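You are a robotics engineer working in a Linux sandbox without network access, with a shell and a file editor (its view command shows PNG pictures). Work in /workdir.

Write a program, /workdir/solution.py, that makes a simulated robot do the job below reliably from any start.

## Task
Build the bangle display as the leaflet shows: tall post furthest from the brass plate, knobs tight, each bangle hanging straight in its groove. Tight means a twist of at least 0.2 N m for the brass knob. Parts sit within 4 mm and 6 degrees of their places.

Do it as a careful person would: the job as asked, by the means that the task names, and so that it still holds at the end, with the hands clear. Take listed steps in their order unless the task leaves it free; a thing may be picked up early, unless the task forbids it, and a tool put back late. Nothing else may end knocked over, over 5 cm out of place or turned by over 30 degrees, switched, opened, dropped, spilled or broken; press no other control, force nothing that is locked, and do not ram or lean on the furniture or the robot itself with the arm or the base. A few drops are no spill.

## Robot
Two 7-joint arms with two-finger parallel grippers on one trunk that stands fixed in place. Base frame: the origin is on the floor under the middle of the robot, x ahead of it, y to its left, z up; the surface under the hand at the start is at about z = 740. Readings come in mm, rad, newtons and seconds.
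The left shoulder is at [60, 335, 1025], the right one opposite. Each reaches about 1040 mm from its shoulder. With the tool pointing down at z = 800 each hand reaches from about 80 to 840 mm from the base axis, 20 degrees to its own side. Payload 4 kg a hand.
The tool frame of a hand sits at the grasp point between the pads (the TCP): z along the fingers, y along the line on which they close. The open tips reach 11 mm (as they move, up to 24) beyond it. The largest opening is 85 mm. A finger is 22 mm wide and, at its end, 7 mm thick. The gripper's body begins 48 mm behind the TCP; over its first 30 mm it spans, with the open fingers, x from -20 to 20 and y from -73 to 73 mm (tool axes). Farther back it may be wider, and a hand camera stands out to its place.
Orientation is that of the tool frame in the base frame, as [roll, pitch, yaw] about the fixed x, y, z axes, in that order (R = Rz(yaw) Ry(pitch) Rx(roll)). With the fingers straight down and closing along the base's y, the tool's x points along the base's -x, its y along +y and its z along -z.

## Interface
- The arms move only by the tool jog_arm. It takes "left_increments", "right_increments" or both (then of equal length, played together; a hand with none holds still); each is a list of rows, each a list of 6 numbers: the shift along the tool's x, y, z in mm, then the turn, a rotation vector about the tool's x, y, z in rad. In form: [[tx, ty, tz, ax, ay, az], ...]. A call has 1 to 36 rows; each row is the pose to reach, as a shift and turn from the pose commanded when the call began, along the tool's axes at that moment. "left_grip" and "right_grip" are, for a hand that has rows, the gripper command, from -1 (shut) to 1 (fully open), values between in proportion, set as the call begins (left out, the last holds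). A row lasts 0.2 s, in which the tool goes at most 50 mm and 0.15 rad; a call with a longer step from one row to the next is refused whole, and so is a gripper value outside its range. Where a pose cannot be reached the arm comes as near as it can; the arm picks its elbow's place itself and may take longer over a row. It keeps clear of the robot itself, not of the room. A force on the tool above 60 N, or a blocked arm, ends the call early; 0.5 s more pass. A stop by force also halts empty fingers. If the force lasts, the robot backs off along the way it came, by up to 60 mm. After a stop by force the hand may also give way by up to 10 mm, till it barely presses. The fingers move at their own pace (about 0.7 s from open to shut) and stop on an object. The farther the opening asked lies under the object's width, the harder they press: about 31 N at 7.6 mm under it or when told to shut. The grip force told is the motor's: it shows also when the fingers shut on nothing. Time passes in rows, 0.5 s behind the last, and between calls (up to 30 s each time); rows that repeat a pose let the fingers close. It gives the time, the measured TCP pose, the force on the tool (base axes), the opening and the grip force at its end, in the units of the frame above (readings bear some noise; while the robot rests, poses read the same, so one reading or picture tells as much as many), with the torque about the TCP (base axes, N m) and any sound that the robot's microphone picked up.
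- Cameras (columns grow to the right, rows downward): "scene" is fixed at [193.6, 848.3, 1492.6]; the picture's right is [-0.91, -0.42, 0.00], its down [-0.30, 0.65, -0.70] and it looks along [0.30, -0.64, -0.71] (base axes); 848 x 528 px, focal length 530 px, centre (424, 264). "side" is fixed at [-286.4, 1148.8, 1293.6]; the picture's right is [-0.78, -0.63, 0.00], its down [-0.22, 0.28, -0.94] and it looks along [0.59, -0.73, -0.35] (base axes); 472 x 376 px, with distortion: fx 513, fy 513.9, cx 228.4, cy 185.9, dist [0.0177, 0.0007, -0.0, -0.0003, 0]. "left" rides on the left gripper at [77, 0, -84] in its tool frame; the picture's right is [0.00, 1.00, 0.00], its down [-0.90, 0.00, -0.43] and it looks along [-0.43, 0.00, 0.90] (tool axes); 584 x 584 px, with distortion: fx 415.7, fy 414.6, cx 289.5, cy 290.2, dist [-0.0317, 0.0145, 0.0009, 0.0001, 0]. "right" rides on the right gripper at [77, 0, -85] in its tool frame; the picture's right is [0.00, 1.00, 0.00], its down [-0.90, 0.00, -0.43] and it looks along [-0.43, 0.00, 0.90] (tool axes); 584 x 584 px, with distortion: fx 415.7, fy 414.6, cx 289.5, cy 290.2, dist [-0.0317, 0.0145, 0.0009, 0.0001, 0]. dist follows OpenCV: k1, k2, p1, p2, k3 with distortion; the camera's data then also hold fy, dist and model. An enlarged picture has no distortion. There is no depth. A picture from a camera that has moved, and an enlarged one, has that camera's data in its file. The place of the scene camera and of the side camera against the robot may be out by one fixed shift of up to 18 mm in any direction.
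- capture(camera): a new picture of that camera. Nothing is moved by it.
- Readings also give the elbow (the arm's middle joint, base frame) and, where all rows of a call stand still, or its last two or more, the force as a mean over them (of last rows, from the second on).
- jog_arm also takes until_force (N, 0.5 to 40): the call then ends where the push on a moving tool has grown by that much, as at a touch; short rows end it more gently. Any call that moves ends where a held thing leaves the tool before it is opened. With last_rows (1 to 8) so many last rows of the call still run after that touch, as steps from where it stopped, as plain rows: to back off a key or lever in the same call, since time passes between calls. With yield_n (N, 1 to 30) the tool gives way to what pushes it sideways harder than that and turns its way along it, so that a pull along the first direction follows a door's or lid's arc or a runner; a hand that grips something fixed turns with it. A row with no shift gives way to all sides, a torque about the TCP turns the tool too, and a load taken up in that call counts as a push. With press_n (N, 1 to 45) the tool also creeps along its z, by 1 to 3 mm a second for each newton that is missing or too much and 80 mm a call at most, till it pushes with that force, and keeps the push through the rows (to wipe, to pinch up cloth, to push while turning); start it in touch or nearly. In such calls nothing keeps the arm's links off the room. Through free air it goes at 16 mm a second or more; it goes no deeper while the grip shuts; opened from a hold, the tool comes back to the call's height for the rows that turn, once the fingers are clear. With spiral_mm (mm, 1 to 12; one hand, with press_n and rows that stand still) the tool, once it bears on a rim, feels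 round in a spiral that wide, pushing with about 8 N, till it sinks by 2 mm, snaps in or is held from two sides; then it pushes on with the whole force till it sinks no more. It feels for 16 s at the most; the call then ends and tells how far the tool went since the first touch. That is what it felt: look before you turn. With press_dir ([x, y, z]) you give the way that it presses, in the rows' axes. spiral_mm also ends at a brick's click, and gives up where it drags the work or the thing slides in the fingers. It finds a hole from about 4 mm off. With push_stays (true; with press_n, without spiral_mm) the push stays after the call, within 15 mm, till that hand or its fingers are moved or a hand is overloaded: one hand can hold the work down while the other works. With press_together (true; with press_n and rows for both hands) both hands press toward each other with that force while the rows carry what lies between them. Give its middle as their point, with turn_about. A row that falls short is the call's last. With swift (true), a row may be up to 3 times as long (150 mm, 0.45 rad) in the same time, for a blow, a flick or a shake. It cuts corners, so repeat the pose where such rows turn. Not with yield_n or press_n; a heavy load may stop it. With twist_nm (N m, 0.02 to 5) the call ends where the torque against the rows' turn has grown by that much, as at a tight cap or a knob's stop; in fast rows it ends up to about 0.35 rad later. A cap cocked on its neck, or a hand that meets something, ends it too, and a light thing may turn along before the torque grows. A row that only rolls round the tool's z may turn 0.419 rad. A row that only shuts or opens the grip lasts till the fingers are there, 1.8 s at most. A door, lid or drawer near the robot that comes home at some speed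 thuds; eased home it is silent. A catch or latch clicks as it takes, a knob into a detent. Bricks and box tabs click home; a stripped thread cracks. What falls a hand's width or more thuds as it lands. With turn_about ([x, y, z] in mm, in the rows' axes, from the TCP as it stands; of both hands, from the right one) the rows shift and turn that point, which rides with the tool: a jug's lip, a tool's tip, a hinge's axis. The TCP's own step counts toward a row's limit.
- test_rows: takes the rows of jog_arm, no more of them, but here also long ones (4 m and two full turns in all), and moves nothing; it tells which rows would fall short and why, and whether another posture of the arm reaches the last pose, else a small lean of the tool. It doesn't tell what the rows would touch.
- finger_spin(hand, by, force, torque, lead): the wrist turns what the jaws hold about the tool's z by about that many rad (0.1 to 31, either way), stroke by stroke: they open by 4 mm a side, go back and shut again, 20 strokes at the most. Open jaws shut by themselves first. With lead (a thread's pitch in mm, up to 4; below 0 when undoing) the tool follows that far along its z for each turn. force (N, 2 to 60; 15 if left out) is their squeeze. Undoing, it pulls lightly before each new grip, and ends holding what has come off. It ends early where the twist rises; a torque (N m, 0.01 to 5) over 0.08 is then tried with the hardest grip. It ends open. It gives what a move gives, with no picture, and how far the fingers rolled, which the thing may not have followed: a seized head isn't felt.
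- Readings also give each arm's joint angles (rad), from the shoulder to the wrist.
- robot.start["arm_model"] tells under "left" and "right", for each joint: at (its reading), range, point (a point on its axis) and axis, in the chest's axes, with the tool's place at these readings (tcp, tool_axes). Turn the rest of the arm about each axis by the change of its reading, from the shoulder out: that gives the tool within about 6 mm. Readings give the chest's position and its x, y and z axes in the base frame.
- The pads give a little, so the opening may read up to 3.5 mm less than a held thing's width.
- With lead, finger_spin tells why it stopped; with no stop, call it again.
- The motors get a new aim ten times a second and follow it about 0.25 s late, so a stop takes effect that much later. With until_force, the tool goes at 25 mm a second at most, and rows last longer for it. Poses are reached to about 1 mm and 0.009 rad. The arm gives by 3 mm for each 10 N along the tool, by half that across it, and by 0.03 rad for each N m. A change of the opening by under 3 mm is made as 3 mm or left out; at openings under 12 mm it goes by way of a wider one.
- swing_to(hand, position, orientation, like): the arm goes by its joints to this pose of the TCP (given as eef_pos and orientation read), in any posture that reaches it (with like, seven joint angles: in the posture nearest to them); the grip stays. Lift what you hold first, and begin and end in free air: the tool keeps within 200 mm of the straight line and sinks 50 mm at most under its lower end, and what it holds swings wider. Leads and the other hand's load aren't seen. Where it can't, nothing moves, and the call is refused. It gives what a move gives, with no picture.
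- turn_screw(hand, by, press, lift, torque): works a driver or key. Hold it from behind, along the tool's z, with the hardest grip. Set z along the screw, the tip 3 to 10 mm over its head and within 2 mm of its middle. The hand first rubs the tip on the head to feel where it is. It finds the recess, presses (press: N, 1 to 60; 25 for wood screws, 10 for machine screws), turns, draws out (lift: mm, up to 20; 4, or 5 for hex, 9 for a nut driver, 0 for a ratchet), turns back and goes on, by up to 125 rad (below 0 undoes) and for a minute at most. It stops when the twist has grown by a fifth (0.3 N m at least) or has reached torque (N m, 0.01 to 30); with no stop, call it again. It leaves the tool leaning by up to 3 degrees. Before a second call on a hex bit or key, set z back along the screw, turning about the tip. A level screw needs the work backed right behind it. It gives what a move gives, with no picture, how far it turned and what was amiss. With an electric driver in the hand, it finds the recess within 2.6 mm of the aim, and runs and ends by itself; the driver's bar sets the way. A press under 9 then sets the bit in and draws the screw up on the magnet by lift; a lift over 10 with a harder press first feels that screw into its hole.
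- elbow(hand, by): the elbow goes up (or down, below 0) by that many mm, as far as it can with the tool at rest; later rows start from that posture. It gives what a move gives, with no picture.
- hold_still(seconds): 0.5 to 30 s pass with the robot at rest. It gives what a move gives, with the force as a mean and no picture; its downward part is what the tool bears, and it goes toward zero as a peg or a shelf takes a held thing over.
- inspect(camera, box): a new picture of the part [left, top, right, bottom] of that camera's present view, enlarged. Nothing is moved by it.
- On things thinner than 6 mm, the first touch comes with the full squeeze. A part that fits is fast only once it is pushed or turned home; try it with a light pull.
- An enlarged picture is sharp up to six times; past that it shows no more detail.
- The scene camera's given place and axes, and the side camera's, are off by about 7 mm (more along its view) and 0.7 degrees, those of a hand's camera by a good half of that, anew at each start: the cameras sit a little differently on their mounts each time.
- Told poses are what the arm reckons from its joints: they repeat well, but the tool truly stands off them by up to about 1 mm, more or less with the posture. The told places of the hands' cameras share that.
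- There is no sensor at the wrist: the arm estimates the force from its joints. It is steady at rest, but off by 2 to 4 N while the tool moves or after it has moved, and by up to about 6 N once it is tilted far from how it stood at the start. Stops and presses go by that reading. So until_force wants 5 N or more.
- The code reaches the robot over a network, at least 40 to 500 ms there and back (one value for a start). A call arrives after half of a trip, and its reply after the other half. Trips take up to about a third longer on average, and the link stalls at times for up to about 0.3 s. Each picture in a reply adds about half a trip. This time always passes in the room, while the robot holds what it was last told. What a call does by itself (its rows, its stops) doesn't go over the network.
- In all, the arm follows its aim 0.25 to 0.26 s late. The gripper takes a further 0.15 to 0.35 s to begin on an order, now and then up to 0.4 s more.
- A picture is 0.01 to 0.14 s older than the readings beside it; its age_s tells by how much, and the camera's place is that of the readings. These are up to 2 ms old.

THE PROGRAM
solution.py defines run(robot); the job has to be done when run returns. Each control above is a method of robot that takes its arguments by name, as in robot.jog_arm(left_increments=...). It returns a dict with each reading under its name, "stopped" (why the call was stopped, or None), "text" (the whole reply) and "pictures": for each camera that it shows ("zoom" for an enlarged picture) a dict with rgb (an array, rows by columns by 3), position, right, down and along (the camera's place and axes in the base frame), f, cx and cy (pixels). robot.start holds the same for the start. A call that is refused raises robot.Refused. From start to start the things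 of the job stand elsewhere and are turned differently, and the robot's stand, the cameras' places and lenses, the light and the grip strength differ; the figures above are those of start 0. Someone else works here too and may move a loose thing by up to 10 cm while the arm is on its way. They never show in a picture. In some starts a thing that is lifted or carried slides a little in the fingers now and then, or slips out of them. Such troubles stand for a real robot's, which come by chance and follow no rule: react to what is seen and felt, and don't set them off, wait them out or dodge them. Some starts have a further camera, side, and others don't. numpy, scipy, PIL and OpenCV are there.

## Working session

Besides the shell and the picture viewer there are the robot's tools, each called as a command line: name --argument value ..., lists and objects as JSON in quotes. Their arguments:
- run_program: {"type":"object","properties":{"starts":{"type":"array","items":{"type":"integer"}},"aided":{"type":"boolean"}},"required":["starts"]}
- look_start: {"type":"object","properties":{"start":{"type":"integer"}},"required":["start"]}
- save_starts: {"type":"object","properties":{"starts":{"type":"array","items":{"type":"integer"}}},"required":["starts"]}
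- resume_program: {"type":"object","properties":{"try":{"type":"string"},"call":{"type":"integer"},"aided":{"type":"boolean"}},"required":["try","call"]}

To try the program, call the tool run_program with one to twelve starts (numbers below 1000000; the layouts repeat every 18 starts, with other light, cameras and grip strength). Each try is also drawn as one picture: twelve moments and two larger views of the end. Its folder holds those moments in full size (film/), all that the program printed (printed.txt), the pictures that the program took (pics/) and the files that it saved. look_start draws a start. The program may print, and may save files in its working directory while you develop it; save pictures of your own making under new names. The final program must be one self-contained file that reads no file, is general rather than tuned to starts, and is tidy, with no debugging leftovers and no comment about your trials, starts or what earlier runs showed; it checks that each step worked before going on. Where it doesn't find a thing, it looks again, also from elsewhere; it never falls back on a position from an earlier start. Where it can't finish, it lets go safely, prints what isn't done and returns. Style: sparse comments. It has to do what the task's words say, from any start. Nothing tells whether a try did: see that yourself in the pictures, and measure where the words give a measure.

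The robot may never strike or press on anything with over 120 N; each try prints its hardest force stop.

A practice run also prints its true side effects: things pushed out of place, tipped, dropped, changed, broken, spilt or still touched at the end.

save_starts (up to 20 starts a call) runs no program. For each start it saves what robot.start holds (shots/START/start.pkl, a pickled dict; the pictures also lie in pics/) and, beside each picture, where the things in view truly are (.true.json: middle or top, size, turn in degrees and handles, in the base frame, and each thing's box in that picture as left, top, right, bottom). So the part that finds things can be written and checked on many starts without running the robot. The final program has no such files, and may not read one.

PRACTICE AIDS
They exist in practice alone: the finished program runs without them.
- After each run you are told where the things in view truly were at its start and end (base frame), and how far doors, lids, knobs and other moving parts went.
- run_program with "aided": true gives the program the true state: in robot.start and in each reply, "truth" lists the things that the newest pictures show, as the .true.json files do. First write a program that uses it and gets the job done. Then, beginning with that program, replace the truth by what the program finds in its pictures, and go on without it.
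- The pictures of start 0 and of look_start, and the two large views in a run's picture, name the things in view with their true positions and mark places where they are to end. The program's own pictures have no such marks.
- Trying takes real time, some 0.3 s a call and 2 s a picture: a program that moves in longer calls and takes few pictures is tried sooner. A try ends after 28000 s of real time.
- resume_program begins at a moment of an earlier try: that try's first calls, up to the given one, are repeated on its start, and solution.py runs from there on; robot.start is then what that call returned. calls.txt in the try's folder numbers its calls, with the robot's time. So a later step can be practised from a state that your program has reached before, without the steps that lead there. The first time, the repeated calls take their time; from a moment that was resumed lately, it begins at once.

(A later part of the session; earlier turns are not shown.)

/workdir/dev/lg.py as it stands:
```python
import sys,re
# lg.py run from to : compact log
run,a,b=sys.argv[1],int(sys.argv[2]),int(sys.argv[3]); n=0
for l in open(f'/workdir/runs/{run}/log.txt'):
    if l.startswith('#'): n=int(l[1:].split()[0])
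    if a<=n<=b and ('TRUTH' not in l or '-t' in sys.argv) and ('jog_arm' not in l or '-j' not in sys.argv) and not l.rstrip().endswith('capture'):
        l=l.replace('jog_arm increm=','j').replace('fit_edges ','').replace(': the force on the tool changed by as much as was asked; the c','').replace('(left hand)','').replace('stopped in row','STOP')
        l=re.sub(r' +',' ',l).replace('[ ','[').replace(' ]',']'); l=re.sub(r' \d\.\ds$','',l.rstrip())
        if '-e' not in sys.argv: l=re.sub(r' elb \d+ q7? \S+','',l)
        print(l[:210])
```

run_program --starts '[60,61,62,63,64,65,66,67,68,69,70,71]' --aided true

```text
start 60: the program ran to its end; ended at 798 s after 395 calls; force stops 0; side effects: none; picture: runs/016_start60/film.png
truly, at the start (base frame, mm): display plinth middle [620.0, 161.0, 755.0], turned -106.0 degrees; short post middle [520.0, 374.0, 828.0], turned -77.0 degrees; velvet bar middle [560.0, 537.0, 764.0], turned 13.0 degrees; green chunky bangle middle [534.0, -133.0, 786.0], turned -92.0 degrees; green chunky bangle middle [636.0, -169.0, 786.0], turned -92.0 degrees; blue chunky bangle middle [639.0, -73.0, 786.0], turned -92.0 degrees; blue chunky bangle middle [536.0, -39.0, 786.0], turned -92.0 degrees; purple chunky bangle middle [532.0, -197.0, 786.0], turned -92.0 degrees; purple chunky bangle middle [638.0, -106.0, 786.0], turned -92.0 degrees; tall post middle [667.0, 407.0, 873.0], turned -77.0 degrees; velvet bar middle [577.0, 463.0, 764.0], turned 13.0 degrees; red chunky bangle middle [535.0, -71.0, 786.0], turned -92.0 degrees; red chunky bangle middle [635.0, -201.0, 786.0], turned -92.0 degrees; orange chunky bangle middle [637.0, -138.0, 786.0], turned -92.0 degrees; orange chunky bangle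 middle [533.0, -165.0, 786.0], turned -92.0 degrees; yellow chunky bangle middle [640.0, -41.0, 786.0], turned -92.0 degrees
truly, at the end (base frame, mm): display plinth middle [620.0, 161.0, 755.0], turned -106.0 degrees; short post middle [574.0, 174.0, 827.0], turned -106.0 degrees; velvet bar middle [666.0, 148.0, 967.0], turned -106.0 degrees; green chunky bangle middle [562.0, 131.0, 862.0], turned -105.0 degrees; green chunky bangle middle [586.0, 218.0, 862.0], turned -105.0 degrees; blue chunky bangle middle [595.0, 249.0, 862.0], turned -105.0 degrees; blue chunky bangle middle [553.0, 98.0, 862.0], turned -105.0 degrees; purple chunky bangle middle [603.0, 281.0, 862.0], turned -105.0 degrees; purple chunky bangle middle [545.0, 66.0, 862.0], turned -106.0 degrees; tall post middle [666.0, 148.0, 872.0], turned -106.0 degrees; velvet bar middle [574.0, 174.0, 877.0], turned -105.0 degrees; red chunky bangle middle [679.0, 191.0, 952.0], turned -106.0 degrees; red chunky bangle middle [654.0, 105.0, 952.0], turned -105.0 degrees; orange chunky bangle middle [688.0, 222.0, 952.0], turned -106.0 degrees; orange chunky bangle middle [645.0, 73.0, 952.0], turned -106.0 degrees; yellow chunky bangle middle [635.0, 42.0, 952.0], turned -106.0 degrees
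#395 The display is built.

start 61: the program ran to its end; ended at 895 s after 417 calls; force stops 0; side effects: none; picture: runs/016_start61/film.png
truly, at the start (base frame, mm): display plinth middle [491.0, 145.0, 755.0], turned -107.0 degrees; short post middle [356.0, 395.0, 828.0], turned -89.0 degrees; velvet bar middle [484.0, 593.0, 761.0], turned 172.0 degrees; green chunky bangle middle [389.0, -148.0, 786.0], turned -91.0 degrees; green chunky bangle middle [492.0, -182.0, 786.0], turned -91.0 degrees; blue chunky bangle middle [494.0, -86.0, 786.0], turned -91.0 degrees; blue chunky bangle middle [390.0, -54.0, 786.0], turned -91.0 degrees; purple chunky bangle middle [388.0, -212.0, 786.0], turned -91.0 degrees; purple chunky bangle middle [493.0, -120.0, 786.0], turned -91.0 degrees; tall post middle [506.0, 397.0, 873.0], turned -89.0 degrees; velvet bar middle [430.0, 471.0, 764.0], turned 1.0 degrees; red chunky bangle middle [390.0, -86.0, 786.0], turned -91.0 degrees; red chunky bangle middle [492.0, -214.0, 786.0], turned -91.0 degrees; orange chunky bangle middle [493.0, -152.0, 786.0], turned -91.0 degrees; orange chunky bangle middle [388.0, -180.0, 786.0], turned -91.0 degrees; yellow chunky bangle middle [494.0, -54.0, 786.0], turned -91.0 degrees
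truly, at the end (base frame, mm): display plinth middle [491.0, 145.0, 755.0], turned -107.0 degrees; short post middle [445.0, 159.0, 827.0], turned -106.0 degrees; velvet bar middle [537.0, 131.0, 967.0], turned 73.0 degrees; green chunky bangle middle [432.0, 116.0, 862.0], turned -106.0 degrees; green chunky bangle middle [458.0, 202.0, 862.0], turned -106.0 degrees; blue chunky bangle middle [467.0, 233.0, 862.0], turned -106.0 degrees; blue chunky bangle middle [423.0, 84.0, 862.0], turned -106.0 degrees; purple chunky bangle middle [476.0, 267.0, 862.0], turned -105.0 degrees; purple chunky bangle middle [413.0, 52.0, 862.0], turned -107.0 degrees; tall post middle [537.0, 131.0, 872.0], turned -106.0 degrees; velvet bar middle [445.0, 159.0, 877.0], turned -106.0 degrees; red chunky bangle middle [550.0, 174.0, 952.0], turned -106.0 degrees; red chunky bangle middle [524.0, 87.0, 952.0], turned -106.0 degrees; orange chunky bangle middle [515.0, 56.0, 952.0], turned -107.0 degrees; orange chunky bangle middle [559.0, 205.0, 952.0], turned -106.0 degrees; yellow chunky bangle middle [505.0, 25.0, 952.0], turned -106.0 degrees
#417 The display is built.

start 62: the program ran to its end; ended at 903 s after 432 calls; force stops 0; side effects: none; picture: runs/016_start62/film.png
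truly, at the start (base frame, mm): display plinth middle [591.0, 103.0, 755.0], turned -95.0 degrees; short post middle [420.0, 308.0, 828.0], turned -95.0 degrees; velvet bar middle [507.0, 452.0, 764.0], turned -5.0 degrees; green chunky bangle middle [423.0, -246.0, 786.0], turned -78.0 degrees; green chunky bangle middle [531.0, -255.0, 786.0], turned -78.0 degrees; blue chunky bangle middle [511.0, -161.0, 786.0], turned -78.0 degrees; blue chunky bangle middle [403.0, -153.0, 786.0], turned -78.0 degrees; purple chunky bangle middle [436.0, -308.0, 786.0], turned -78.0 degrees; purple chunky bangle middle [518.0, -194.0, 786.0], turned -78.0 degrees; tall post middle [570.0, 296.0, 873.0], turned -95.0 degrees; velvet bar middle [501.0, 377.0, 764.0], turned -5.0 degrees; red chunky bangle middle [409.0, -184.0, 786.0], turned -78.0 degrees; red chunky bangle middle [538.0, -286.0, 786.0], turned -78.0 degrees; orange chunky bangle middle [525.0, -225.0, 786.0], turned -78.0 degrees; orange chunky bangle middle [429.0, -277.0, 786.0], turned -78.0 degrees; yellow chunky bangle middle [504.0, -130.0, 786.0], turned -78.0 degrees
truly, at the end (base frame, mm): display plinth middle [591.0, 103.0, 755.0], turned -95.0 degrees; short post middle [543.0, 108.0, 827.0], turned -96.0 degrees; velvet bar middle [639.0, 99.0, 967.0], turned -96.0 degrees; green chunky bangle middle [548.0, 152.0, 862.0], turned -96.0 degrees; green chunky bangle middle [538.0, 63.0, 862.0], turned -95.0 degrees; blue chunky bangle middle [551.0, 186.0, 862.0], turned -95.0 degrees; blue chunky bangle middle [535.0, 30.0, 862.0], turned -96.0 degrees; purple chunky bangle middle [555.0, 218.0, 862.0], turned -96.0 degrees; purple chunky bangle middle [531.0, -3.0, 862.0], turned -96.0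 degrees; tall post middle [639.0, 99.0, 872.0], turned -96.0 degrees; velvet bar middle [543.0, 108.0, 877.0], turned -96.0 degrees; red chunky bangle middle [643.0, 143.0, 952.0], turned -96.0 degrees; red chunky bangle middle [634.0, 55.0, 952.0], turned -95.0 degrees; orange chunky bangle middle [630.0, 21.0, 952.0], turned -96.0 degrees; orange chunky bangle middle [646.0, 177.0, 952.0], turned -95.0 degrees; yellow chunky bangle middle [628.0, -12.0, 952.0], turned -96.0 degrees
#316 the orange bangle at the right: the orange bangle is not where it was
#432 The display is built.

start 63: the program ran to its end; ended at 870 s after 420 calls; force stops 0; side effects: none; picture: runs/016_start63/film.png
truly, at the start (base frame, mm): display plinth middle [488.0, 207.0, 755.0], turned -104.0 degrees; short post middle [414.0, 399.0, 828.0], turned -86.0 degrees; velvet bar middle [479.0, 553.0, 764.0], turned 4.0 degrees; green chunky bangle middle [410.0, -127.0, 786.0], turned -92.0 degrees; green chunky bangle middle [513.0, -162.0, 786.0], turned -92.0 degrees; blue chunky bangle middle [516.0, -66.0, 786.0], turned -92.0 degrees; blue chunky bangle middle [413.0, -32.0, 786.0], turned -92.0 degrees; purple chunky bangle middle [408.0, -191.0, 786.0], turned -92.0 degrees; purple chunky bangle middle [515.0, -99.0, 786.0], turned -92.0 degrees; tall post middle [564.0, 409.0, 873.0], turned -86.0 degrees; velvet bar middle [484.0, 479.0, 764.0], turned 4.0 degrees; red chunky bangle middle [412.0, -64.0, 786.0], turned -92.0 degrees; red chunky bangle middle [512.0, -194.0, 786.0], turned -92.0 degrees; orange chunky bangle middle [514.0, -131.0, 786.0], turned -92.0 degrees; orange chunky bangle middle [409.0, -159.0, 786.0], turned -92.0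 degrees; yellow chunky bangle middle [517.0, -34.0, 786.0], turned -92.0 degrees
truly, at the end (base frame, mm): display plinth middle [488.0, 207.0, 755.0], turned -104.0 degrees; short post middle [442.0, 219.0, 827.0], turned -103.0 degrees; velvet bar middle [535.0, 195.0, 967.0], turned -105.0 degrees; green chunky bangle middle [431.0, 176.0, 862.0], turned -104.0 degrees; green chunky bangle middle [453.0, 262.0, 862.0], turned -104.0 degrees; blue chunky bangle middle [423.0, 143.0, 862.0], turned -104.0 degrees; blue chunky bangle middle [460.0, 294.0, 862.0], turned -104.0 degrees; purple chunky bangle middle [469.0, 327.0, 862.0], turned -104.0 degrees; purple chunky bangle middle [415.0, 111.0, 862.0], turned -105.0 degrees; tall post middle [535.0, 195.0, 872.0], turned -104.0 degrees; velvet bar middle [442.0, 219.0, 877.0], turned -104.0 degrees; red chunky bangle middle [547.0, 239.0, 952.0], turned -105.0 degrees; red chunky bangle middle [523.0, 152.0, 952.0], turned -105.0 degrees; orange chunky bangle middle [515.0, 120.0, 952.0], turned -105.0 degrees; orange chunky bangle middle [555.0, 271.0, 952.0], turned -104.0 degrees; yellow chunky bangle middle [507.0, 88.0, 952.0], turned -105.0 degrees
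#420 The display is built.

start 64: the program ran to its end; ended at 925 s after 422 calls; force stops 0; side effects: none; picture: runs/016_start64/film.png
truly, at the start (base frame, mm): display plinth middle [550.0, 178.0, 755.0], turned -109.0 degrees; short post middle [434.0, 403.0, 828.0], turned -84.0 degrees; velvet bar middle [494.0, 560.0, 764.0], turned 6.0 degrees; green chunky bangle middle [434.0, -139.0, 786.0], turned -88.0 degrees; green chunky bangle middle [539.0, -168.0, 786.0], turned -88.0 degrees; blue chunky bangle middle [537.0, -72.0, 786.0], turned -88.0 degrees; blue chunky bangle middle [432.0, -44.0, 786.0], turned -88.0 degrees; purple chunky bangle middle [436.0, -203.0, 786.0], turned -88.0 degrees; purple chunky bangle middle [537.0, -105.0, 786.0], turned -88.0 degrees; tall post middle [584.0, 418.0, 873.0], turned -84.0 degrees; velvet bar middle [502.0, 485.0, 764.0], turned 6.0 degrees; red chunky bangle middle [433.0, -76.0, 786.0], turned -88.0 degrees; red chunky bangle middle [540.0, -200.0, 786.0], turned -88.0 degrees; orange chunky bangle middle [538.0, -137.0, 786.0], turned -88.0 degrees; orange chunky bangle middle [435.0, -171.0, 786.0], turned -88.0 degrees; yellow chunky bangle middle [536.0, -40.0, 786.0], turned -88.0 degrees
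truly, at the end (base frame, mm): display plinth middle [550.0, 178.0, 755.0], turned -109.0 degrees; short post middle [504.0, 193.0, 827.0], turned -108.0 degrees; velvet bar middle [595.0, 162.0, 967.0], turned -109.0 degrees; green chunky bangle middle [518.0, 236.0, 862.0], turned -109.0 degrees; green chunky bangle middle [489.0, 150.0, 862.0], turned -109.0 degrees; blue chunky bangle middle [480.0, 119.0, 862.0], turned -109.0 degrees; blue chunky bangle middle [528.0, 267.0, 862.0], turned -107.0 degrees; purple chunky bangle middle [540.0, 298.0, 862.0], turned -108.0 degrees; purple chunky bangle middle [469.0, 87.0, 862.0], turned -108.0 degrees; tall post middle [595.0, 162.0, 872.0], turned -108.0 degrees; velvet bar middle [504.0, 193.0, 877.0], turned -108.0 degrees; red chunky bangle middle [610.0, 204.0, 952.0], turned -109.0 degrees; red chunky bangle middle [581.0, 120.0, 952.0], turned -110.0 degrees; orange chunky bangle middle [620.0, 235.0, 952.0], turned -109.0 degrees; orange chunky bangle middle [569.0, 88.0, 952.0], turned -110.0 degrees; yellow chunky bangle middle [559.0, 57.0, 952.0], turned -110.0 degrees
#422 The display is built.

start 65: the program ran to its end; ended at 1199 s after 510 calls; force stops 0; side effects: none; picture: runs/016_start65/film.png
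truly, at the start (base frame, mm): display plinth middle [525.0, 197.0, 755.0], turned -83.0 degrees; short post middle [432.0, 409.0, 828.0], turned -96.0 degrees; velvet bar middle [523.0, 551.0, 764.0], turned -6.0 degrees; green chunky bangle middle [438.0, -130.0, 786.0], turned -88.0 degrees; green chunky bangle middle [544.0, -158.0, 786.0], turned -88.0 degrees; blue chunky bangle middle [540.0, -62.0, 786.0], turned -88.0 degrees; blue chunky bangle middle [435.0, -36.0, 786.0], turned -88.0 degrees; purple chunky bangle middle [441.0, -194.0, 786.0], turned -88.0 degrees; purple chunky bangle middle [541.0, -95.0, 786.0], turned -88.0 degrees; tall post middle [582.0, 393.0, 873.0], turned -96.0 degrees; velvet bar middle [371.0, 388.0, 764.0], turned -99.0 degrees; red chunky bangle middle [436.0, -68.0, 786.0], turned -88.0 degrees; red chunky bangle middle [545.0, -190.0, 786.0], turned -88.0 degrees; orange chunky bangle middle [542.0, -127.0, 786.0], turned -88.0 degrees; orange chunky bangle middle [440.0, -162.0, 786.0], turned -88.0 degrees; yellow chunky bangle middle [538.0, -30.0, 786.0], turned -88.0 degrees
truly, at the end (base frame, mm): display plinth middle [525.0, 197.0, 755.0], turned -83.0 degrees; short post middle [478.0, 191.0, 827.0], turned -82.0 degrees; velvet bar middle [478.0, 191.0, 877.0], turned -83.0 degrees; green chunky bangle middle [472.0, 236.0, 862.0], turned -83.0 degrees; green chunky bangle middle [483.0, 147.0, 862.0], turned -82.0 degrees; blue chunky bangle middle [468.0, 268.0, 862.0], turned -82.0 degrees; blue chunky bangle middle [488.0, 114.0, 862.0], turned -82.0 degrees; purple chunky bangle middle [463.0, 302.0, 862.0], turned -82.0 degrees; purple chunky bangle middle [492.0, 81.0, 862.0], turned -83.0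 degrees; tall post middle [573.0, 203.0, 872.0], turned -83.0 degrees; velvet bar middle [573.0, 203.0, 967.0], turned 94.0 degrees; red chunky bangle middle [570.0, 248.0, 952.0], turned -87.0 degrees; red chunky bangle middle [576.0, 158.0, 952.0], turned -86.0 degrees; orange chunky bangle middle [568.0, 281.0, 952.0], turned -84.0 degrees; orange chunky bangle middle [579.0, 125.0, 952.0], turned -86.0 degrees; yellow chunky bangle middle [581.0, 93.0, 952.0], turned -85.0 degrees
#332 the orange bangle at the left: the orange bangle is not where it was
#361 the orange bangle at the left: the orange bangle is not at its place
#510 The display is built.

start 66: the program ran to its end; ended at 806 s after 408 calls; force stops 0; side effects: none; picture: runs/016_start66/film.png
truly, at the start (base frame, mm): display plinth middle [536.0, 114.0, 755.0], turned -102.0 degrees; short post middle [465.0, 347.0, 828.0], turned -94.0 degrees; velvet bar middle [551.0, 491.0, 764.0], turned -4.0 degrees; green chunky bangle middle [470.0, -191.0, 786.0], turned -84.0 degrees; green chunky bangle middle [577.0, -212.0, 786.0], turned -84.0 degrees; blue chunky bangle middle [567.0, -116.0, 786.0], turned -84.0 degrees; blue chunky bangle middle [461.0, -97.0, 786.0], turned -84.0 degrees; purple chunky bangle middle [477.0, -255.0, 786.0], turned -84.0 degrees; purple chunky bangle middle [571.0, -150.0, 786.0], turned -84.0 degrees; tall post middle [615.0, 336.0, 873.0], turned -94.0 degrees; velvet bar middle [505.0, 429.0, 764.0], turned -10.0 degrees; red chunky bangle middle [464.0, -129.0, 786.0], turned -84.0 degrees; red chunky bangle middle [581.0, -244.0, 786.0], turned -84.0 degrees; orange chunky bangle middle [574.0, -181.0, 786.0], turned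 -84.0 degrees; orange chunky bangle middle [474.0, -223.0, 786.0], turned -84.0 degrees; yellow chunky bangle middle [564.0, -85.0, 786.0], turned -84.0 degrees
truly, at the end (base frame, mm): display plinth middle [536.0, 114.0, 755.0], turned -102.0 degrees; short post middle [489.0, 123.0, 827.0], turned -102.0 degrees; velvet bar middle [582.0, 104.0, 967.0], turned -102.0 degrees; green chunky bangle middle [479.0, 79.0, 862.0], turned -102.0 degrees; green chunky bangle middle [498.0, 167.0, 862.0], turned -102.0 degrees; blue chunky bangle middle [472.0, 48.0, 862.0], turned -102.0 degrees; blue chunky bangle middle [505.0, 199.0, 862.0], turned -102.0 degrees; purple chunky bangle middle [512.0, 232.0, 862.0], turned -103.0 degrees; purple chunky bangle middle [464.0, 14.0, 862.0], turned -102.0 degrees; tall post middle [583.0, 104.0, 872.0], turned -102.0 degrees; velvet bar middle [489.0, 123.0, 877.0], turned -102.0 degrees; red chunky bangle middle [591.0, 148.0, 952.0], turned -102.0 degrees; red chunky bangle middle [573.0, 60.0, 952.0], turned -102.0 degrees; orange chunky bangle middle [598.0, 180.0, 952.0], turned -101.0 degrees; orange chunky bangle middle [567.0, 28.0, 952.0], turned -102.0 degrees; yellow chunky bangle middle [560.0, -4.0, 952.0], turned -102.0 degrees
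#408 The display is built.

start 67: the program ran to its end; ended at 826 s after 448 calls; force stops 0; side effects: none; picture: runs/016_start67/film.png
truly, at the start (base frame, mm): display plinth middle [469.0, 145.0, 755.0], turned -60.0 degrees; short post middle [379.0, 400.0, 828.0], turned -95.0 degrees; velvet bar middle [405.0, 566.0, 764.0], turned -178.0 degrees; green chunky bangle middle [402.0, -153.0, 786.0], turned -86.0 degrees; green chunky bangle middle [508.0, -177.0, 786.0], turned -86.0 degrees; blue chunky bangle middle [501.0, -81.0, 786.0], turned -86.0 degrees; blue chunky bangle middle [395.0, -59.0, 786.0], turned -86.0 degrees; purple chunky bangle middle [407.0, -217.0, 786.0], turned -86.0 degrees; purple chunky bangle middle [503.0, -114.0, 786.0], turned -86.0 degrees; tall post middle [529.0, 387.0, 873.0], turned -95.0 degrees; velvet bar middle [460.0, 468.0, 764.0], turned -5.0 degrees; red chunky bangle middle [397.0, -90.0, 786.0], turned -86.0 degrees; red chunky bangle middle [511.0, -209.0, 786.0], turned -86.0 degrees; orange chunky bangle middle [506.0, -146.0, 786.0], turned -86.0 degrees; orange chunky bangle middle [404.0, -185.0, 786.0], turned -86.0 degrees; yellow chunky bangle middle [498.0, -49.0, 786.0], turned -86.0 degrees
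truly, at the end (base frame, mm): display plinth middle [469.0, 145.0, 755.0], turned -60.0 degrees; short post middle [427.0, 121.0, 827.0], turned -61.0 degrees; velvet bar middle [510.0, 169.0, 967.0], turned 121.0 degrees; green chunky bangle middle [450.0, 83.0, 862.0], turned -59.0 degrees; green chunky bangle middle [404.0, 160.0, 862.0], turned -58.0 degrees; blue chunky bangle middle [467.0, 55.0, 862.0], turned -59.0 degrees; blue chunky bangle middle [387.0, 187.0, 862.0], turned -60.0 degrees; purple chunky bangle middle [370.0, 216.0, 862.0], turned -59.0 degrees; purple chunky bangle middle [485.0, 26.0, 862.0], turned -59.0 degrees; tall post middle [510.0, 169.0, 872.0], turned -61.0 degrees; velvet bar middle [427.0, 121.0, 877.0], turned -59.0 degrees; red chunky bangle middle [487.0, 207.0, 952.0], turned -60.0 degrees; red chunky bangle middle [533.0, 131.0, 952.0], turned -59.0 degrees; orange chunky bangle middle [471.0, 236.0, 952.0], turned -59.0 degrees; orange chunky bangle middle [551.0, 103.0, 952.0], turned -60.0 degrees; yellow chunky bangle middle [568.0, 74.0, 952.0], turned -59.0 degrees
#425 the purple bangle at the left: the purple bangle is not at its place
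#448 The display is built.

start 68: the program ran to its end; ended at 783 s after 414 calls; force stops 0; side effects: none; picture: runs/016_start68/film.png
truly, at the start (base frame, mm): display plinth middle [500.0, 175.0, 755.0], turned -66.0 degrees; short post middle [343.0, 405.0, 828.0], turned -89.0 degrees; velvet bar middle [416.0, 555.0, 764.0], turned 1.0 degrees; green chunky bangle middle [427.0, -133.0, 786.0], turned -98.0 degrees; green chunky bangle middle [526.0, -180.0, 786.0], turned -98.0 degrees; blue chunky bangle middle [539.0, -85.0, 786.0], turned -98.0 degrees; blue chunky bangle middle [441.0, -40.0, 786.0], turned -98.0 degrees; purple chunky bangle middle [418.0, -197.0, 786.0], turned -98.0 degrees; purple chunky bangle middle [535.0, -118.0, 786.0], turned -98.0 degrees; tall post middle [493.0, 406.0, 873.0], turned -89.0 degrees; velvet bar middle [417.0, 480.0, 764.0], turned 1.0 degrees; red chunky bangle middle [436.0, -71.0, 786.0], turned -98.0 degrees; red chunky bangle middle [521.0, -211.0, 786.0], turned -98.0 degrees; orange chunky bangle middle [530.0, -150.0, 786.0], turned -98.0 degrees; orange chunky bangle middle [423.0, -165.0, 786.0], turned -98.0 degrees; yellow chunky bangle middle [544.0, -53.0, 786.0], turned -98.0 degrees
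truly, at the end (base frame, mm): display plinth middle [500.0, 175.0, 755.0], turned -66.0 degrees; short post middle [456.0, 155.0, 827.0], turned -66.0 degrees; velvet bar middle [544.0, 194.0, 967.0], turned -67.0 degrees; green chunky bangle middle [475.0, 114.0, 862.0], turned -66.0 degrees; green chunky bangle middle [437.0, 196.0, 862.0], turned -66.0 degrees; blue chunky bangle middle [425.0, 226.0, 862.0], turned -66.0 degrees; blue chunky bangle middle [488.0, 84.0, 862.0], turned -66.0 degrees; purple chunky bangle middle [410.0, 257.0, 862.0], turned -66.0 degrees; purple chunky bangle middle [501.0, 53.0, 862.0], turned -67.0 degrees; tall post middle [544.0, 194.0, 872.0], turned -67.0 degrees; velvet bar middle [456.0, 155.0, 877.0], turned -66.0 degrees; red chunky bangle middle [526.0, 235.0, 952.0], turned -66.0 degrees; red chunky bangle middle [562.0, 153.0, 952.0], turned -67.0 degrees; orange chunky bangle middle [513.0, 265.0, 952.0], turned -68.0 degrees; orange chunky bangle middle [575.0, 123.0, 952.0], turned -67.0 degrees; yellow chunky bangle middle [588.0, 93.0, 952.0], turned -67.0 degrees
#414 The display is built.

start 69: the program ran to its end; ended at 844 s after 410 calls; force stops 0; side effects: none; picture: runs/016_start69/film.png
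truly, at the start (base frame, mm): display plinth middle [516.0, 181.0, 755.0], turned -67.0 degrees; short post middle [367.0, 403.0, 828.0], turned -95.0 degrees; velvet bar middle [430.0, 558.0, 764.0], turned 165.0 degrees; green chunky bangle middle [448.0, -127.0, 786.0], turned -93.0 degrees; green chunky bangle middle [550.0, -164.0, 786.0], turned -93.0 degrees; blue chunky bangle middle [555.0, -68.0, 786.0], turned -93.0 degrees; blue chunky bangle middle [453.0, -32.0, 786.0], turned -93.0 degrees; purple chunky bangle middle [445.0, -191.0, 786.0], turned -93.0 degrees; purple chunky bangle middle [554.0, -102.0, 786.0], turned -93.0 degrees; tall post middle [517.0, 391.0, 873.0], turned -95.0 degrees; velvet bar middle [448.0, 471.0, 764.0], turned -5.0 degrees; red chunky bangle middle [452.0, -64.0, 786.0], turned -93.0 degrees; red chunky bangle middle [549.0, -196.0, 786.0], turned -93.0 degrees; orange chunky bangle middle [552.0, -134.0, 786.0], turned -93.0 degrees; orange chunky bangle middle [447.0, -159.0, 786.0], turned -93.0 degrees; yellow chunky bangle middle [557.0, -36.0, 786.0], turned -93.0 degrees
truly, at the end (base frame, mm): display plinth middle [516.0, 181.0, 755.0], turned -67.0 degrees; short post middle [472.0, 162.0, 827.0], turned -66.0 degrees; velvet bar middle [560.0, 200.0, 967.0], turned 113.0 degrees; green chunky bangle middle [489.0, 121.0, 862.0], turned -67.0 degrees; green chunky bangle middle [455.0, 204.0, 862.0], turned -67.0 degrees; blue chunky bangle middle [502.0, 90.0, 862.0], turned -67.0 degrees; blue chunky bangle middle [442.0, 234.0, 862.0], turned -67.0 degrees; purple chunky bangle middle [429.0, 265.0, 862.0], turned -67.0 degrees; purple chunky bangle middle [515.0, 59.0, 862.0], turned -67.0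 degrees; tall post middle [560.0, 200.0, 872.0], turned -66.0 degrees; velvet bar middle [472.0, 162.0, 877.0], turned -67.0 degrees; red chunky bangle middle [542.0, 241.0, 952.0], turned -66.0 degrees; red chunky bangle middle [578.0, 159.0, 952.0], turned -67.0 degrees; orange chunky bangle middle [529.0, 272.0, 952.0], turned -67.0 degrees; orange chunky bangle middle [591.0, 128.0, 952.0], turned -67.0 degrees; yellow chunky bangle middle [603.0, 98.0, 952.0], turned -66.0 degrees
#410 The display is built.

start 70: the program ran to its end; ended at 886 s after 437 calls; force stops 0; side effects: none; picture: runs/016_start70/film.png
truly, at the start (base frame, mm): display plinth middle [503.0, 154.0, 755.0], turned -73.0 degrees; short post middle [353.0, 409.0, 828.0], turned -97.0 degrees; velvet bar middle [433.0, 574.0, 764.0], turned 12.0 degrees; green chunky bangle middle [412.0, -134.0, 786.0], turned -93.0 degrees; green chunky bangle middle [514.0, -171.0, 786.0], turned -93.0 degrees; blue chunky bangle middle [519.0, -75.0, 786.0], turned -93.0 degrees; blue chunky bangle middle [417.0, -40.0, 786.0], turned -93.0 degrees; purple chunky bangle middle [409.0, -198.0, 786.0], turned -93.0 degrees; purple chunky bangle middle [517.0, -108.0, 786.0], turned -93.0 degrees; tall post middle [501.0, 390.0, 873.0], turned -97.0 degrees; velvet bar middle [437.0, 474.0, 764.0], turned -7.0 degrees; red chunky bangle middle [415.0, -72.0, 786.0], turned -93.0 degrees; red chunky bangle middle [513.0, -203.0, 786.0], turned -93.0 degrees; orange chunky bangle middle [516.0, -140.0, 786.0], turned -93.0 degrees; orange chunky bangle middle [411.0, -166.0, 786.0], turned -93.0 degrees; yellow chunky bangle middle [520.0, -43.0, 786.0], turned -93.0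 degrees
truly, at the end (base frame, mm): display plinth middle [503.0, 154.0, 755.0], turned -73.0 degrees; short post middle [458.0, 139.0, 827.0], turned -72.0 degrees; velvet bar middle [550.0, 168.0, 967.0], turned -72.0 degrees; green chunky bangle middle [470.0, 97.0, 862.0], turned -73.0 degrees; green chunky bangle middle [444.0, 182.0, 862.0], turned -73.0 degrees; blue chunky bangle middle [434.0, 213.0, 862.0], turned -73.0 degrees; blue chunky bangle middle [481.0, 64.0, 862.0], turned -73.0 degrees; purple chunky bangle middle [424.0, 245.0, 862.0], turned -73.0 degrees; purple chunky bangle middle [491.0, 33.0, 862.0], turned -72.0 degrees; tall post middle [549.0, 168.0, 872.0], turned -72.0 degrees; velvet bar middle [457.0, 139.0, 877.0], turned -72.0 degrees; red chunky bangle middle [535.0, 210.0, 952.0], turned -73.0 degrees; red chunky bangle middle [563.0, 125.0, 952.0], turned -73.0 degrees; orange chunky bangle middle [526.0, 241.0, 952.0], turned -72.0 degrees; orange chunky bangle middle [573.0, 94.0, 952.0], turned -74.0 degrees; yellow chunky bangle middle [583.0, 62.0, 952.0], turned -73.0 degrees
#437 The display is built.

start 71: the program ran to its end; ended at 946 s after 451 calls; force stops 0; side effects: none; picture: runs/016_start71/film.png
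truly, at the start (base frame, mm): display plinth middle [529.0, 98.0, 755.0], turned -72.0 degrees; short post middle [431.0, 335.0, 828.0], turned -75.0 degrees; velvet bar middle [410.0, 508.0, 764.0], turned -172.0 degrees; green chunky bangle middle [393.0, -184.0, 786.0], turned -92.0 degrees; green chunky bangle middle [495.0, -221.0, 786.0], turned -92.0 degrees; blue chunky bangle middle [499.0, -125.0, 786.0], turned -92.0 degrees; blue chunky bangle middle [397.0, -90.0, 786.0], turned -92.0 degrees; purple chunky bangle middle [390.0, -248.0, 786.0], turned -92.0 degrees; purple chunky bangle middle [498.0, -158.0, 786.0], turned -92.0 degrees; tall post middle [576.0, 374.0, 873.0], turned -75.0 degrees; velvet bar middle [484.0, 427.0, 764.0], turned 15.0 degrees; red chunky bangle middle [395.0, -122.0, 786.0], turned -92.0 degrees; red chunky bangle middle [494.0, -253.0, 786.0], turned -92.0 degrees; orange chunky bangle middle [497.0, -190.0, 786.0], turned -92.0 degrees; orange chunky bangle middle [391.0, -216.0, 786.0], turned -92.0 degrees; yellow chunky bangle middle [501.0, -93.0, 786.0], turned -92.0 degrees
truly, at the end (base frame, mm): display plinth middle [529.0, 98.0, 755.0], turned -72.0 degrees; short post middle [483.0, 83.0, 827.0], turned -71.0 degrees; velvet bar middle [574.0, 113.0, 967.0], turned 108.0 degrees; green chunky bangle middle [496.0, 40.0, 862.0], turned -73.0 degrees; green chunky bangle middle [470.0, 127.0, 862.0], turned -73.0 degrees; blue chunky bangle middle [506.0, 9.0, 862.0], turned -73.0 degrees; blue chunky bangle middle [460.0, 158.0, 862.0], turned -72.0 degrees; purple chunky bangle middle [451.0, 190.0, 862.0], turned -73.0 degrees; purple chunky bangle middle [516.0, -23.0, 862.0], turned -73.0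 degrees; tall post middle [574.0, 113.0, 872.0], turned -72.0 degrees; velvet bar middle [483.0, 83.0, 877.0], turned -73.0 degrees; red chunky bangle middle [561.0, 155.0, 952.0], turned -72.0 degrees; red chunky bangle middle [588.0, 71.0, 952.0], turned -73.0 degrees; orange chunky bangle middle [598.0, 38.0, 952.0], turned -72.0 degrees; orange chunky bangle middle [551.0, 187.0, 952.0], turned -72.0 degrees; yellow chunky bangle middle [608.0, 7.0, 952.0], turned -72.0 degrees
#327 the blue bangle at the left: the fingers missed the blue bangle
#451 The display is built.
```

```bash
cd /workdir/dev; python3 lg.py 016_start65 318 400 -t | cut -c1-190 | head -150
```

```text
#318 790.9 j7 -> [418.1 -161.2 924.6] yaw 183 lean 25 off [-0.7 0. 0.4] F [0. -1.7 -2.5] o 10.0
#319 793.8 j9 -> [577.5 45.1 1078.3] yaw 186 lean 15 off [-0.3 -0.3 0.5] F [0.1 -1.5 -0.2] o 10.0
 TRUTH purple chunky bangle (441.0, -194.0, 786.0) -88.0 3
 TRUTH orange chunky bangle (590.0, 45.0, 1027.0) -85.0 10
 fit_ring orange q 0.72 (592.1 46.8 1027.1) yaw -84.4 tilt 15.3 d [-0. 0.6 0.] [0. -0. -0.7]
 Ring q 1.00 (591.3 46.5 1026.5) yaw -84.4 tilt 15.3 d [0.2 -1. -0.3] [-0. -0. -0.]
 HELD [-0.3 0.2 0.6] [-0. -0. 0.7]
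 Bar q 0.91 (574.0 203.6 966.8) yaw -83.8 tilt 0.5 d [0.4 -0.7 -0.] [-0. -0.2 -0.1]
#321 796.3 j3 -> [576. 45.7 1019.1] yaw 187 lean 15 off [-1.3 0.4 0.3] F [-0.5 -1.1 -0.7] o 10.0
#322 800.8 j17 until_=8 -> [568.3 125. 1018.6] yaw 187 lean 15 off [-0.3 0.2 -0.] F [-1.2 -2.4 0.8] o 10.0
#323 802.4 j3 -> [568.2 125.3 1008.6] yaw 187 lean 15 off [-0.4 0.5 -0.] F [0.1 -1.5 1.6] o 10.0
#324 804.1 j1 grip=-0.53 -> [568.7 124.9 1009.] yaw 187 lean 15 off [0.1 0.1 0.4] F [0.8 -0.7 1.2] o 20.0
#325 806.1 j5 -> [554.8 123.4 1057.6] yaw 187 lean 15 off [-0.5 -0.1 0.8] F [1.2 -0.4 -1.9] o 20.0
 TRUTH red chunky bangle (578.0, 159.0, 952.0) -84.0 9
 TRUTH orange chunky bangle (581.0, 127.0, 952.0) -84.0 11
 fit_ring orange q 0.70 (582.4 126.8 950.5) yaw -83.6 tilt 1.0 d [-0.8 -0.1 -1.5] [-0. 1. 0.1]
===== the orange bangle at the left
#327 810.1 j9 grip=-0.53 -> [507.4 -126.5 882.1] yaw 181 lean 20 off [-1.1 -0.2 -0.7] F [0.3 -0.5 0.1] o 20.0
 fit_ring orange q 0.88 (543.9 -128.2 786.0) yaw 92.4 tilt 0.7 d [-2. -0.1 -0.] [-0. -0.1 1.7]
 Ring q 1.00 (543.9 -128.2 786.2) yaw 92.4 tilt 0.7 d [0. 0. 0.2] [-0. 0. -0.]
#329 813.0 j5 grip=-0.53 -> [484.3 -130.2 870.3] yaw 183 lean 35 off [-0.5 0.4 -0.2] F [0.7 -1.7 0.4] o 20.0
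 fit_ring orange q 0.83 (543.8 -128.2 786.2) yaw 91.6 tilt 0.2 d [0. 0. 0.] [0. -0.5 -0.8]
 Ring q 0.85 (543.6 -128.1 786.0) yaw 91.6 tilt 0.2 d [0. 0.2 -0.2] [0. -0. -0.]
#331 816.0 j5 grip=-0.53 -> [508. -129. 883.1] yaw 182 lean 20 off [-0.4 0. 0.3] F [0.6 -0.4 -0.7] o 20.0
 fit_ring orange q 0.84 (543.7 -128.2 786.0) yaw 92.5 tilt 0.3 d [-0.1 -0.1 -0.] [-0. 0.2 0.9]
 Ring q 1.00 (543.8 -128.1 786.1) yaw 92.5 tilt 0.3 d [0.1 -0.1 0.1] [0. 0. -0.]
!!!!! the orange bangle at the left: the orange bangle is not where it was
===== the orange bangle at the left
#333 819.4 j7 -> [507.7 -128.8 1070.8] yaw 181 lean 20 off [-0.3 0.2 0.8] F [2. -0.7 -2.3] o 20.0
#334 821.0 j3 -> [488.5 -128.1 1007.8] yaw 180 lean 30 off [-0.5 0. 0.2] F [1.1 -1.6 0.1] o 20.0
 search green 0.15@430,37 0.15@460,-155 0.15@430,-287 0.15@460,-98 0.13@487,-77
 NOTE green bangle [543.8 -128.1] |
 search blue 0.15@430,37 0.15@460,-155 0.15@430,-287 0.15@460,-98 0.13@487,-77
 NOTE blue bangle [543.8 -128.1] |
 search purple 0.88@544,-98 0.60@523,-98 0.54@565,-98 0.43@499,-98 0.41@586,-101
 NOTE purple bangle [543.8 -128.1] 0.92 0.91 | (536.3 -97.1 786.0) yaw 93.6 tilt 1.9
 search red 0.15@430,37 0.15@460,-155 0.15@430,-287 0.15@460,-98 0.13@487,-77
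 NOTE red bangle [543.8 -128.1] |
 search orange 0.99@544,-128 0.54@568,-125 0.54@523,-128 0.45@496,-128 0.36@589,-122
 NOTE orange bangle [543.8 -128.1] 0.86 | (543.5 -127.9 786.0) yaw 92.3 tilt 0.4
 search yellow 0.81@538,-29 0.64@436,-104 0.51@562,-32 0.50@505,-59 0.46@517,-38
 NOTE yellow bangle [543.8 -128.1] 0.83 0.77 | (438.7 -101.9 786.0) yaw 92.0 tilt 2.1 | (539.6 -29.4 786.0) yaw 92.7 tilt 0.9
#336 824.4 j6 grip=-0.53 -> [525. -127.6 887.4] yaw 183 lean 10 off [-0.6 0.7 -0.] F [-0.3 -0.8 -1.8] o 20.0
 fit_ring orange q 0.83 (544.6 -128.3 786.0) yaw 92.8 tilt 0.4 d [-0.4 -1.1 -0.] [-0. -0.1 0.5]
 Ring q 1.00 (544.2 -128.2 786.1) yaw 92.8 tilt 0.4 d [0.1 0.4 0.1] [0. 0. -0.]
#338 826.6 j2 grip=-0.53 -> [531. -128.1 856.9] yaw 183 lean 10 off [-0.7 0.5 -0.2] F [1.3 0. -0.9] o 20.0
#339 828.0 j2 -> [531.5 -128.6 856.9] yaw 183 lean 10 off [-0.9 0.5 -0.3] F [-0.1 -0.2 -0.4] o 20.0
#340 829.8 j4 until_=7 -> [534.1 -128. 838.2] yaw 183 lean 10 off [-0.9 0.4 -0.1] F [-0.6 -1.9 0.9] o 20.0
#341 831.5 j1 grip=-1.0 -> [534.9 -128.2 838.5] yaw 183 lean 10 off [-0.1 0.2 0.2] F [-0.4 -1. 0.9] o 10.0
#342 833.9 j7 -> [534. -128.2 928.3] yaw 183 lean 10 off [-1. 0.2 -0.] F [1.4 1.1 -3.6] o 10.0
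#343 839.8 j23 -> [542.2 359.4 1078.7] yaw 186 lean 15 off [-0.5 0.2 1.] F [-1.5 -1.7 -0.1] o 10.0
 TRUTH purple chunky bangle (441.0, -193.0, 786.0) -88.0 3
 TRUTH orange chunky bangle (555.0, 361.0, 1027.0) -84.0 5
 TRUTH yellow chunky bangle (538.0, -30.0, 786.0) -88.0 3
 fit_ring orange q 0.61 (555.6 361.1 1027.3) yaw -83.7 tilt 15.4 d [-0.2 -0.7 0.] [0. -0. -0.]
 Ring q 0.84 (556.1 361.1 1026.4) yaw -83.7 tilt 15.4 d [0.1 0.2 -1.] [0. -0. -0.]
 Ring q 0.84 (556.1 361.1 1026.4) yaw -83.7 tilt 15.4 d [0.1 0.2 -1.] [0. -0. -0.]
 Ring q 0.84 (556.0 361.0 1025.8) yaw -83.7 tilt 27.4 d [0.1 -3. -0.2] [-0. -0. -0.]
 HELD [-9.7 -0.1 23.3] [0. -0. -0.]
 Bar q 0.89 (574.5 204.1 966.9) yaw -83.7 tilt 0.5 d [-0.5 0.6 0.1] [-0. 0.3 0.]
#345 842.9 j2 -> [545.7 359.1 1044.3] yaw 186 lean 16 off [-0.7 -0.5 0.7] F [-0.3 0.1 -1.5] o 10.0
#346 847.4 j17 until_=8 -> [554.4 281.6 1042.3] yaw 186 lean 15 off [-0.8 1.5 -1.] F [-0.7 5.4 -2.7] o 11.1
#347 849.0 j3 -> [554.3 280.9 1030.5] yaw 186 lean 15 off [-0.9 0.8 0.2] F [-0.4 0.5 -0.3] o 11.5
#348 850.5 j2 -> [555.3 280.1 1030.] yaw 186 lean 15 off [-0.8 1.1 -0.1] F [-1.9 1. -1.3] o 11.5
#349 852.1 j1 grip=-0.53 -> [555.7 279.3 1030.9] yaw 186 lean 15 off [-0.4 0.3 0.8] F [-1. 0.1 -1.] o 20.4
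#350 854.1 j5 -> [542.6 277.6 1079.] yaw 186 lean 15 off [-0.3 0.3 0.7] F [1.6 -2.1 -0.9] o 20.4
 TRUTH velvet bar (573.0, 203.0, 967.0) 95.0 0
 TRUTH red chunky bangle (569.0, 248.0, 952.0) -87.0 11
 TRUTH red chunky bangle (577.0, 157.0, 952.0) -85.0 11
 TRUTH orange chunky bangle (566.0, 281.0, 952.0) -91.0 5
 TRUTH orange chunky bangle (579.0, 125.0, 952.0) -85.0 11
 fit_ring orange q 0.61 (567.1 281.2 950.9) yaw -90.2 tilt 0.5 d [0.6 0.9 -1.2] [-0. -0. -6.5]
#352 860.8 j24 -> [382.1 156.6 1121.2] yaw 35 lean 3 off [-0.7 0.1 1.2] F [0.9 0.8 -1.6] o 20.4
#353 862.7 j4 -> [365.3 143.4 1125.2] yaw 19 lean 5 off [-0.5 -0.3 0.8] F [1.9 -0.1 -0.3] o 20.4
 search wood 0.53@521,187
#355 869.3 j24 -> [578.8 177.4 1107.6] yaw 170 lean 10 off [-0.3 0.1 -0.] F [-0.9 -2.1 1.] o 20.4
#356 870.5 j1 -> [578.6 177.6 1107.8] yaw 170 lean 10 off [-0.5 0.3 0.2] F [-1.2 -2.3 0.9] o 20.4
 Plinth q 0.56 (526.1 197.4 770.2) yaw 97.2 tilt 0.0 d [9.8 -5.1 0.2] [0. 0. 5.2]
#358 873.5 j5 -> [556.2 283.3 1088.1] yaw 170 lean 15 off [-1. -0. 1.] F [1.8 -3.7 -0.8] o 20.4
 fit_ring orange q 0.66 (567.1 281.8 950.6) yaw -90.8 tilt 1.6 d [0. 1. -1.6] [-0. 1.3 -7.1]
#360 878.0 j13 -> [565.8 290.9 1088.3] yaw 90 lean 15 off [-0.3 0.1 1.2] F [0.3 -0.7 -0.8] o 20.4
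 fit_ring orange q 0.64 (567.0 283.4 951.3) yaw -87.2 tilt 9.3 d [-1.5 1. -0.9] [0. 9.1 -3.5]
!!!!! the orange bangle at the left: the orange bangle is not at its place
===== the orange bangle at the left
#362 883.3 j17 -> [510.7 281.2 1008.8] yaw 180 lean 30 off [-0.6 -0.5 1.2] F [0.9 0.4 -1.2] o 20.4
 search green 0.20@683,309 0.18@731,339 0.18@695,342 0.16@707,282 0.16@581,393
 NOTE green bangle [566.1 281.7] |
 search blue 0.16@581,393 0.15@452,447 0.15@518,90 0.15@557,351 0.13@605,381
 NOTE blue bangle [566.1 281.7] |
 search purple 0.16@581,393 0.15@452,447 0.15@518,90 0.15@557,351 0.13@605,381
 NOTE purple bangle [566.1 281.7] | (536.3 -97.1 786.0) yaw 93.6 tilt 1.9
 search red 0.38@722,315 0.36@713,345 0.30@701,312 0.23@737,351 0.20@758,348
 NOTE red bangle [566.1 281.7] |
 search orange 0.49@638,282 0.44@521,279 0.41@557,276 0.34@722,303 0.33@677,276
 NOTE orange bangle [566.1 281.7] |
 search yellow 0.46@722,291 0.37@713,372 0.34@701,291 0.24@692,369 0.22@728,324
 NOTE yellow bangle [566.1 281.7] | (438.7 -101.9 786.0) yaw 92.0 tilt 2.1 | (539.6 -29.4 786.0) yaw 92.7 tilt 0.9
#364 888.0 j13 -> [480.4 -97. 1007.5] yaw 180 lean 30 off [-1. 0.1 -0.1] F [0.3 -0.3 -1.5] o 20.4
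 search green 0.15@422,65 0.15@452,-127 0.15@422,-256 0.15@452,-64 0.15@479,-148
 NOTE green bangle [536.3 -97.1] |
 search blue 0.15@422,65 0.15@452,-127 0.15@422,-256 0.15@452,-64 0.15@479,-148
 NOTE blue bangle [536.3 -97.1] |
 search purple 0.99@542,-97 0.63@521,-94 0.54@566,-91 0.47@482,-166 0.45@494,-94
 NOTE purple bangle [536.3 -97.1] 0.94 0.93 | (542.4 -95.5 786.0) yaw 92.1 tilt 0.0
 search red 0.15@422,65 0.15@452,-127 0.15@422,-256 0.15@452,-64 0.15@479,-148
 NOTE red bangle [536.3 -97.1] |
 search orange 0.15@422,65 0.15@452,-127 0.15@422,-256 0.15@452,-64 0.15@479,-148
 NOTE orange bangle [536.3 -97.1] |
 search yellow 0.99@440,-100 0.69@539,-28 0.63@464,-97 0.55@506,-43 0.54@416,-103
 NOTE yellow bangle [536.3 -97.1] 0.95 0.95 0.83 0.66 | (439.1 -99.9 786.0) yaw 93.1 tilt 0.4 | (539.7 -29.2 786.0) yaw 93.3 tilt 1.7
#366 893.0 j14 -> [631.6 306.5 1054.7] yaw 200 lean 5 off [-0.6 0.7 0.3] F [0. -2.6 -0.2] o 20.4
#368 898.1 j17 -> [565.6 211.3 1054.9] yaw 90 lean 5 off [-0.5 -0.1 0.5] F [0.7 1. -1.5] o 20.4
 search orange 0.45@482,249 0.43@503,240 0.40@518,273 0.40@455,252 0.39@581,243
 search orange 0.43@542,291 0.40@617,294 0.39@569,282 0.38@524,267 0.36@578,309
 NOTE orange bangle stray [566.1 281.7] 0.47 0.47 0.42 0.39 0.38 0.36 |
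#370 902.2 j2 -> [565.1 210.9 1070.7] yaw 90 lean 5 off [-0.5 -0.4 0.7] F [0.9 -1.7 -2.1] o 20.4
#371 907.6 j21 -> [510.7 282.1 1008.4] yaw 180 lean 30 off [-0.6 0.4 0.8] F [0.3 -0.1 2.] o 20.4
 search green 0.20@683,309 0.19@731,339 0.16@683,339 0.15@707,282 0.15@707,348
 NOTE green bangle [566.1 281.7] |
 search blue 0.15@452,453 0.15@584,390 0.15@557,351 0.13@458,432 0.13@518,90
 NOTE blue bangle [566.1 281.7] |
 search purple 0.15@452,453 0.15@584,390 0.15@557,351 0.13@458,432 0.13@518,90
 NOTE purple bangle [566.1 281.7] | (542.4 -95.5 786.0) yaw 92.1 tilt 0.0
 search red 0.44@722,315 0.34@701,312 0.33@698,342 0.31@719,342 0.20@764,315
 NOTE red bangle [566.1 281.7] |
 search orange 0.49@638,282 0.43@515,276 0.40@557,279 0.36@677,276 0.30@578,276
 NOTE orange bangle [566.1 281.7] |
 search yellow 0.45@722,291 0.41@713,372 0.35@701,291 0.24@692,369 0.21@728,324
 NOTE yellow bangle [566.1 281.7] | (439.1 -99.9 786.0) yaw 93.1 tilt 0.4 | (539.7 -29.2 786.0) yaw 93.3 tilt 1.7
#373 912.3 j13 -> [484. -95.9 1007.5] yaw 180 lean 30 off [-0.8 -0.4 -0.1] F [1.1 -0.7 -2.2] o 20.4
 search green 0.15@426,70 0.15@456,-125 0.15@483,-41 0.15@426,-254 0.15@456,-62
 NOTE green bangle [539.7 -95.5] |
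 search blue 0.15@426,70 0.15@456,-125 0.15@483,-41 0.15@426,-254 0.15@456,-62
 NOTE blue bangle [539.7 -95.5] |
 search purple 0.99@543,-95 0.63@519,-95 0.54@564,-92 0.46@480,-167 0.45@495,-95
 NOTE purple bangle [539.7 -95.5] 0.93 0.92 | (542.2 -95.5 786.0) yaw 92.5 tilt 0.1
 search red 0.15@426,70 0.15@456,-125 0.15@483,-41 0.15@426,-254 0.15@456,-62
 NOTE red bangle [539.7 -95.5] |
 search orange 0.15@426,70 0.15@456,-125 0.15@483,-41 0.15@426,-254 0.15@456,-62
 NOTE orange bangle [539.7 -95.5] |
 search yellow 0.99@438,-101 0.76@540,-29 0.65@459,-98 0.54@417,-101 0.54@507,-44
 NOTE yellow bangle [539.7 -95.5] 0.92 0.91 0.80 | (438.9 -100.1 786.0) yaw 93.3 tilt 0.6 | (539.6 -29.3 786.0) yaw 92.8 tilt 1.7
#375 917.2 j14 -> [631.6 306.4 1055.4] yaw 200 lean 5 off [-0.6 0.6 1.] F [0.1 -1.4 -2.5] o 20.4
#377 922.4 j17 -> [565.7 211.9 1055.6] yaw 90 lean 5 off [-0.4 0.5 1.2] F [0.5 -1.6 -0.5] o 20.4
 search orange 0.43@524,276 0.43@455,252 0.43@482,255 0.42@572,240 0.41@572,279
 search orange 0.45@542,291 0.40@617,294 0.39@569,282 0.39@524,267 0.37@593,279
 NOTE orange bangle stray [566.1 281.7] 0.48 0.40 0.38 0.37 0.35 0.31 |
#379 926.3 j2 -> [565.5 212. 1071.] yaw 90 lean 5 off [-0.2 0.1 1.] F [-0.1 -1.5 -1.7] o 20.4
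#380 930.9 j18 -> [542.2 279.9 1038.4] yaw 180 lean 30 off [-0.6 -0.1 0.9] F [0.6 -2.6 0.4] o 20.4
 search green 0.17@687,310 0.17@684,334 0.16@738,343 0.16@738,307 0.15@480,457
```

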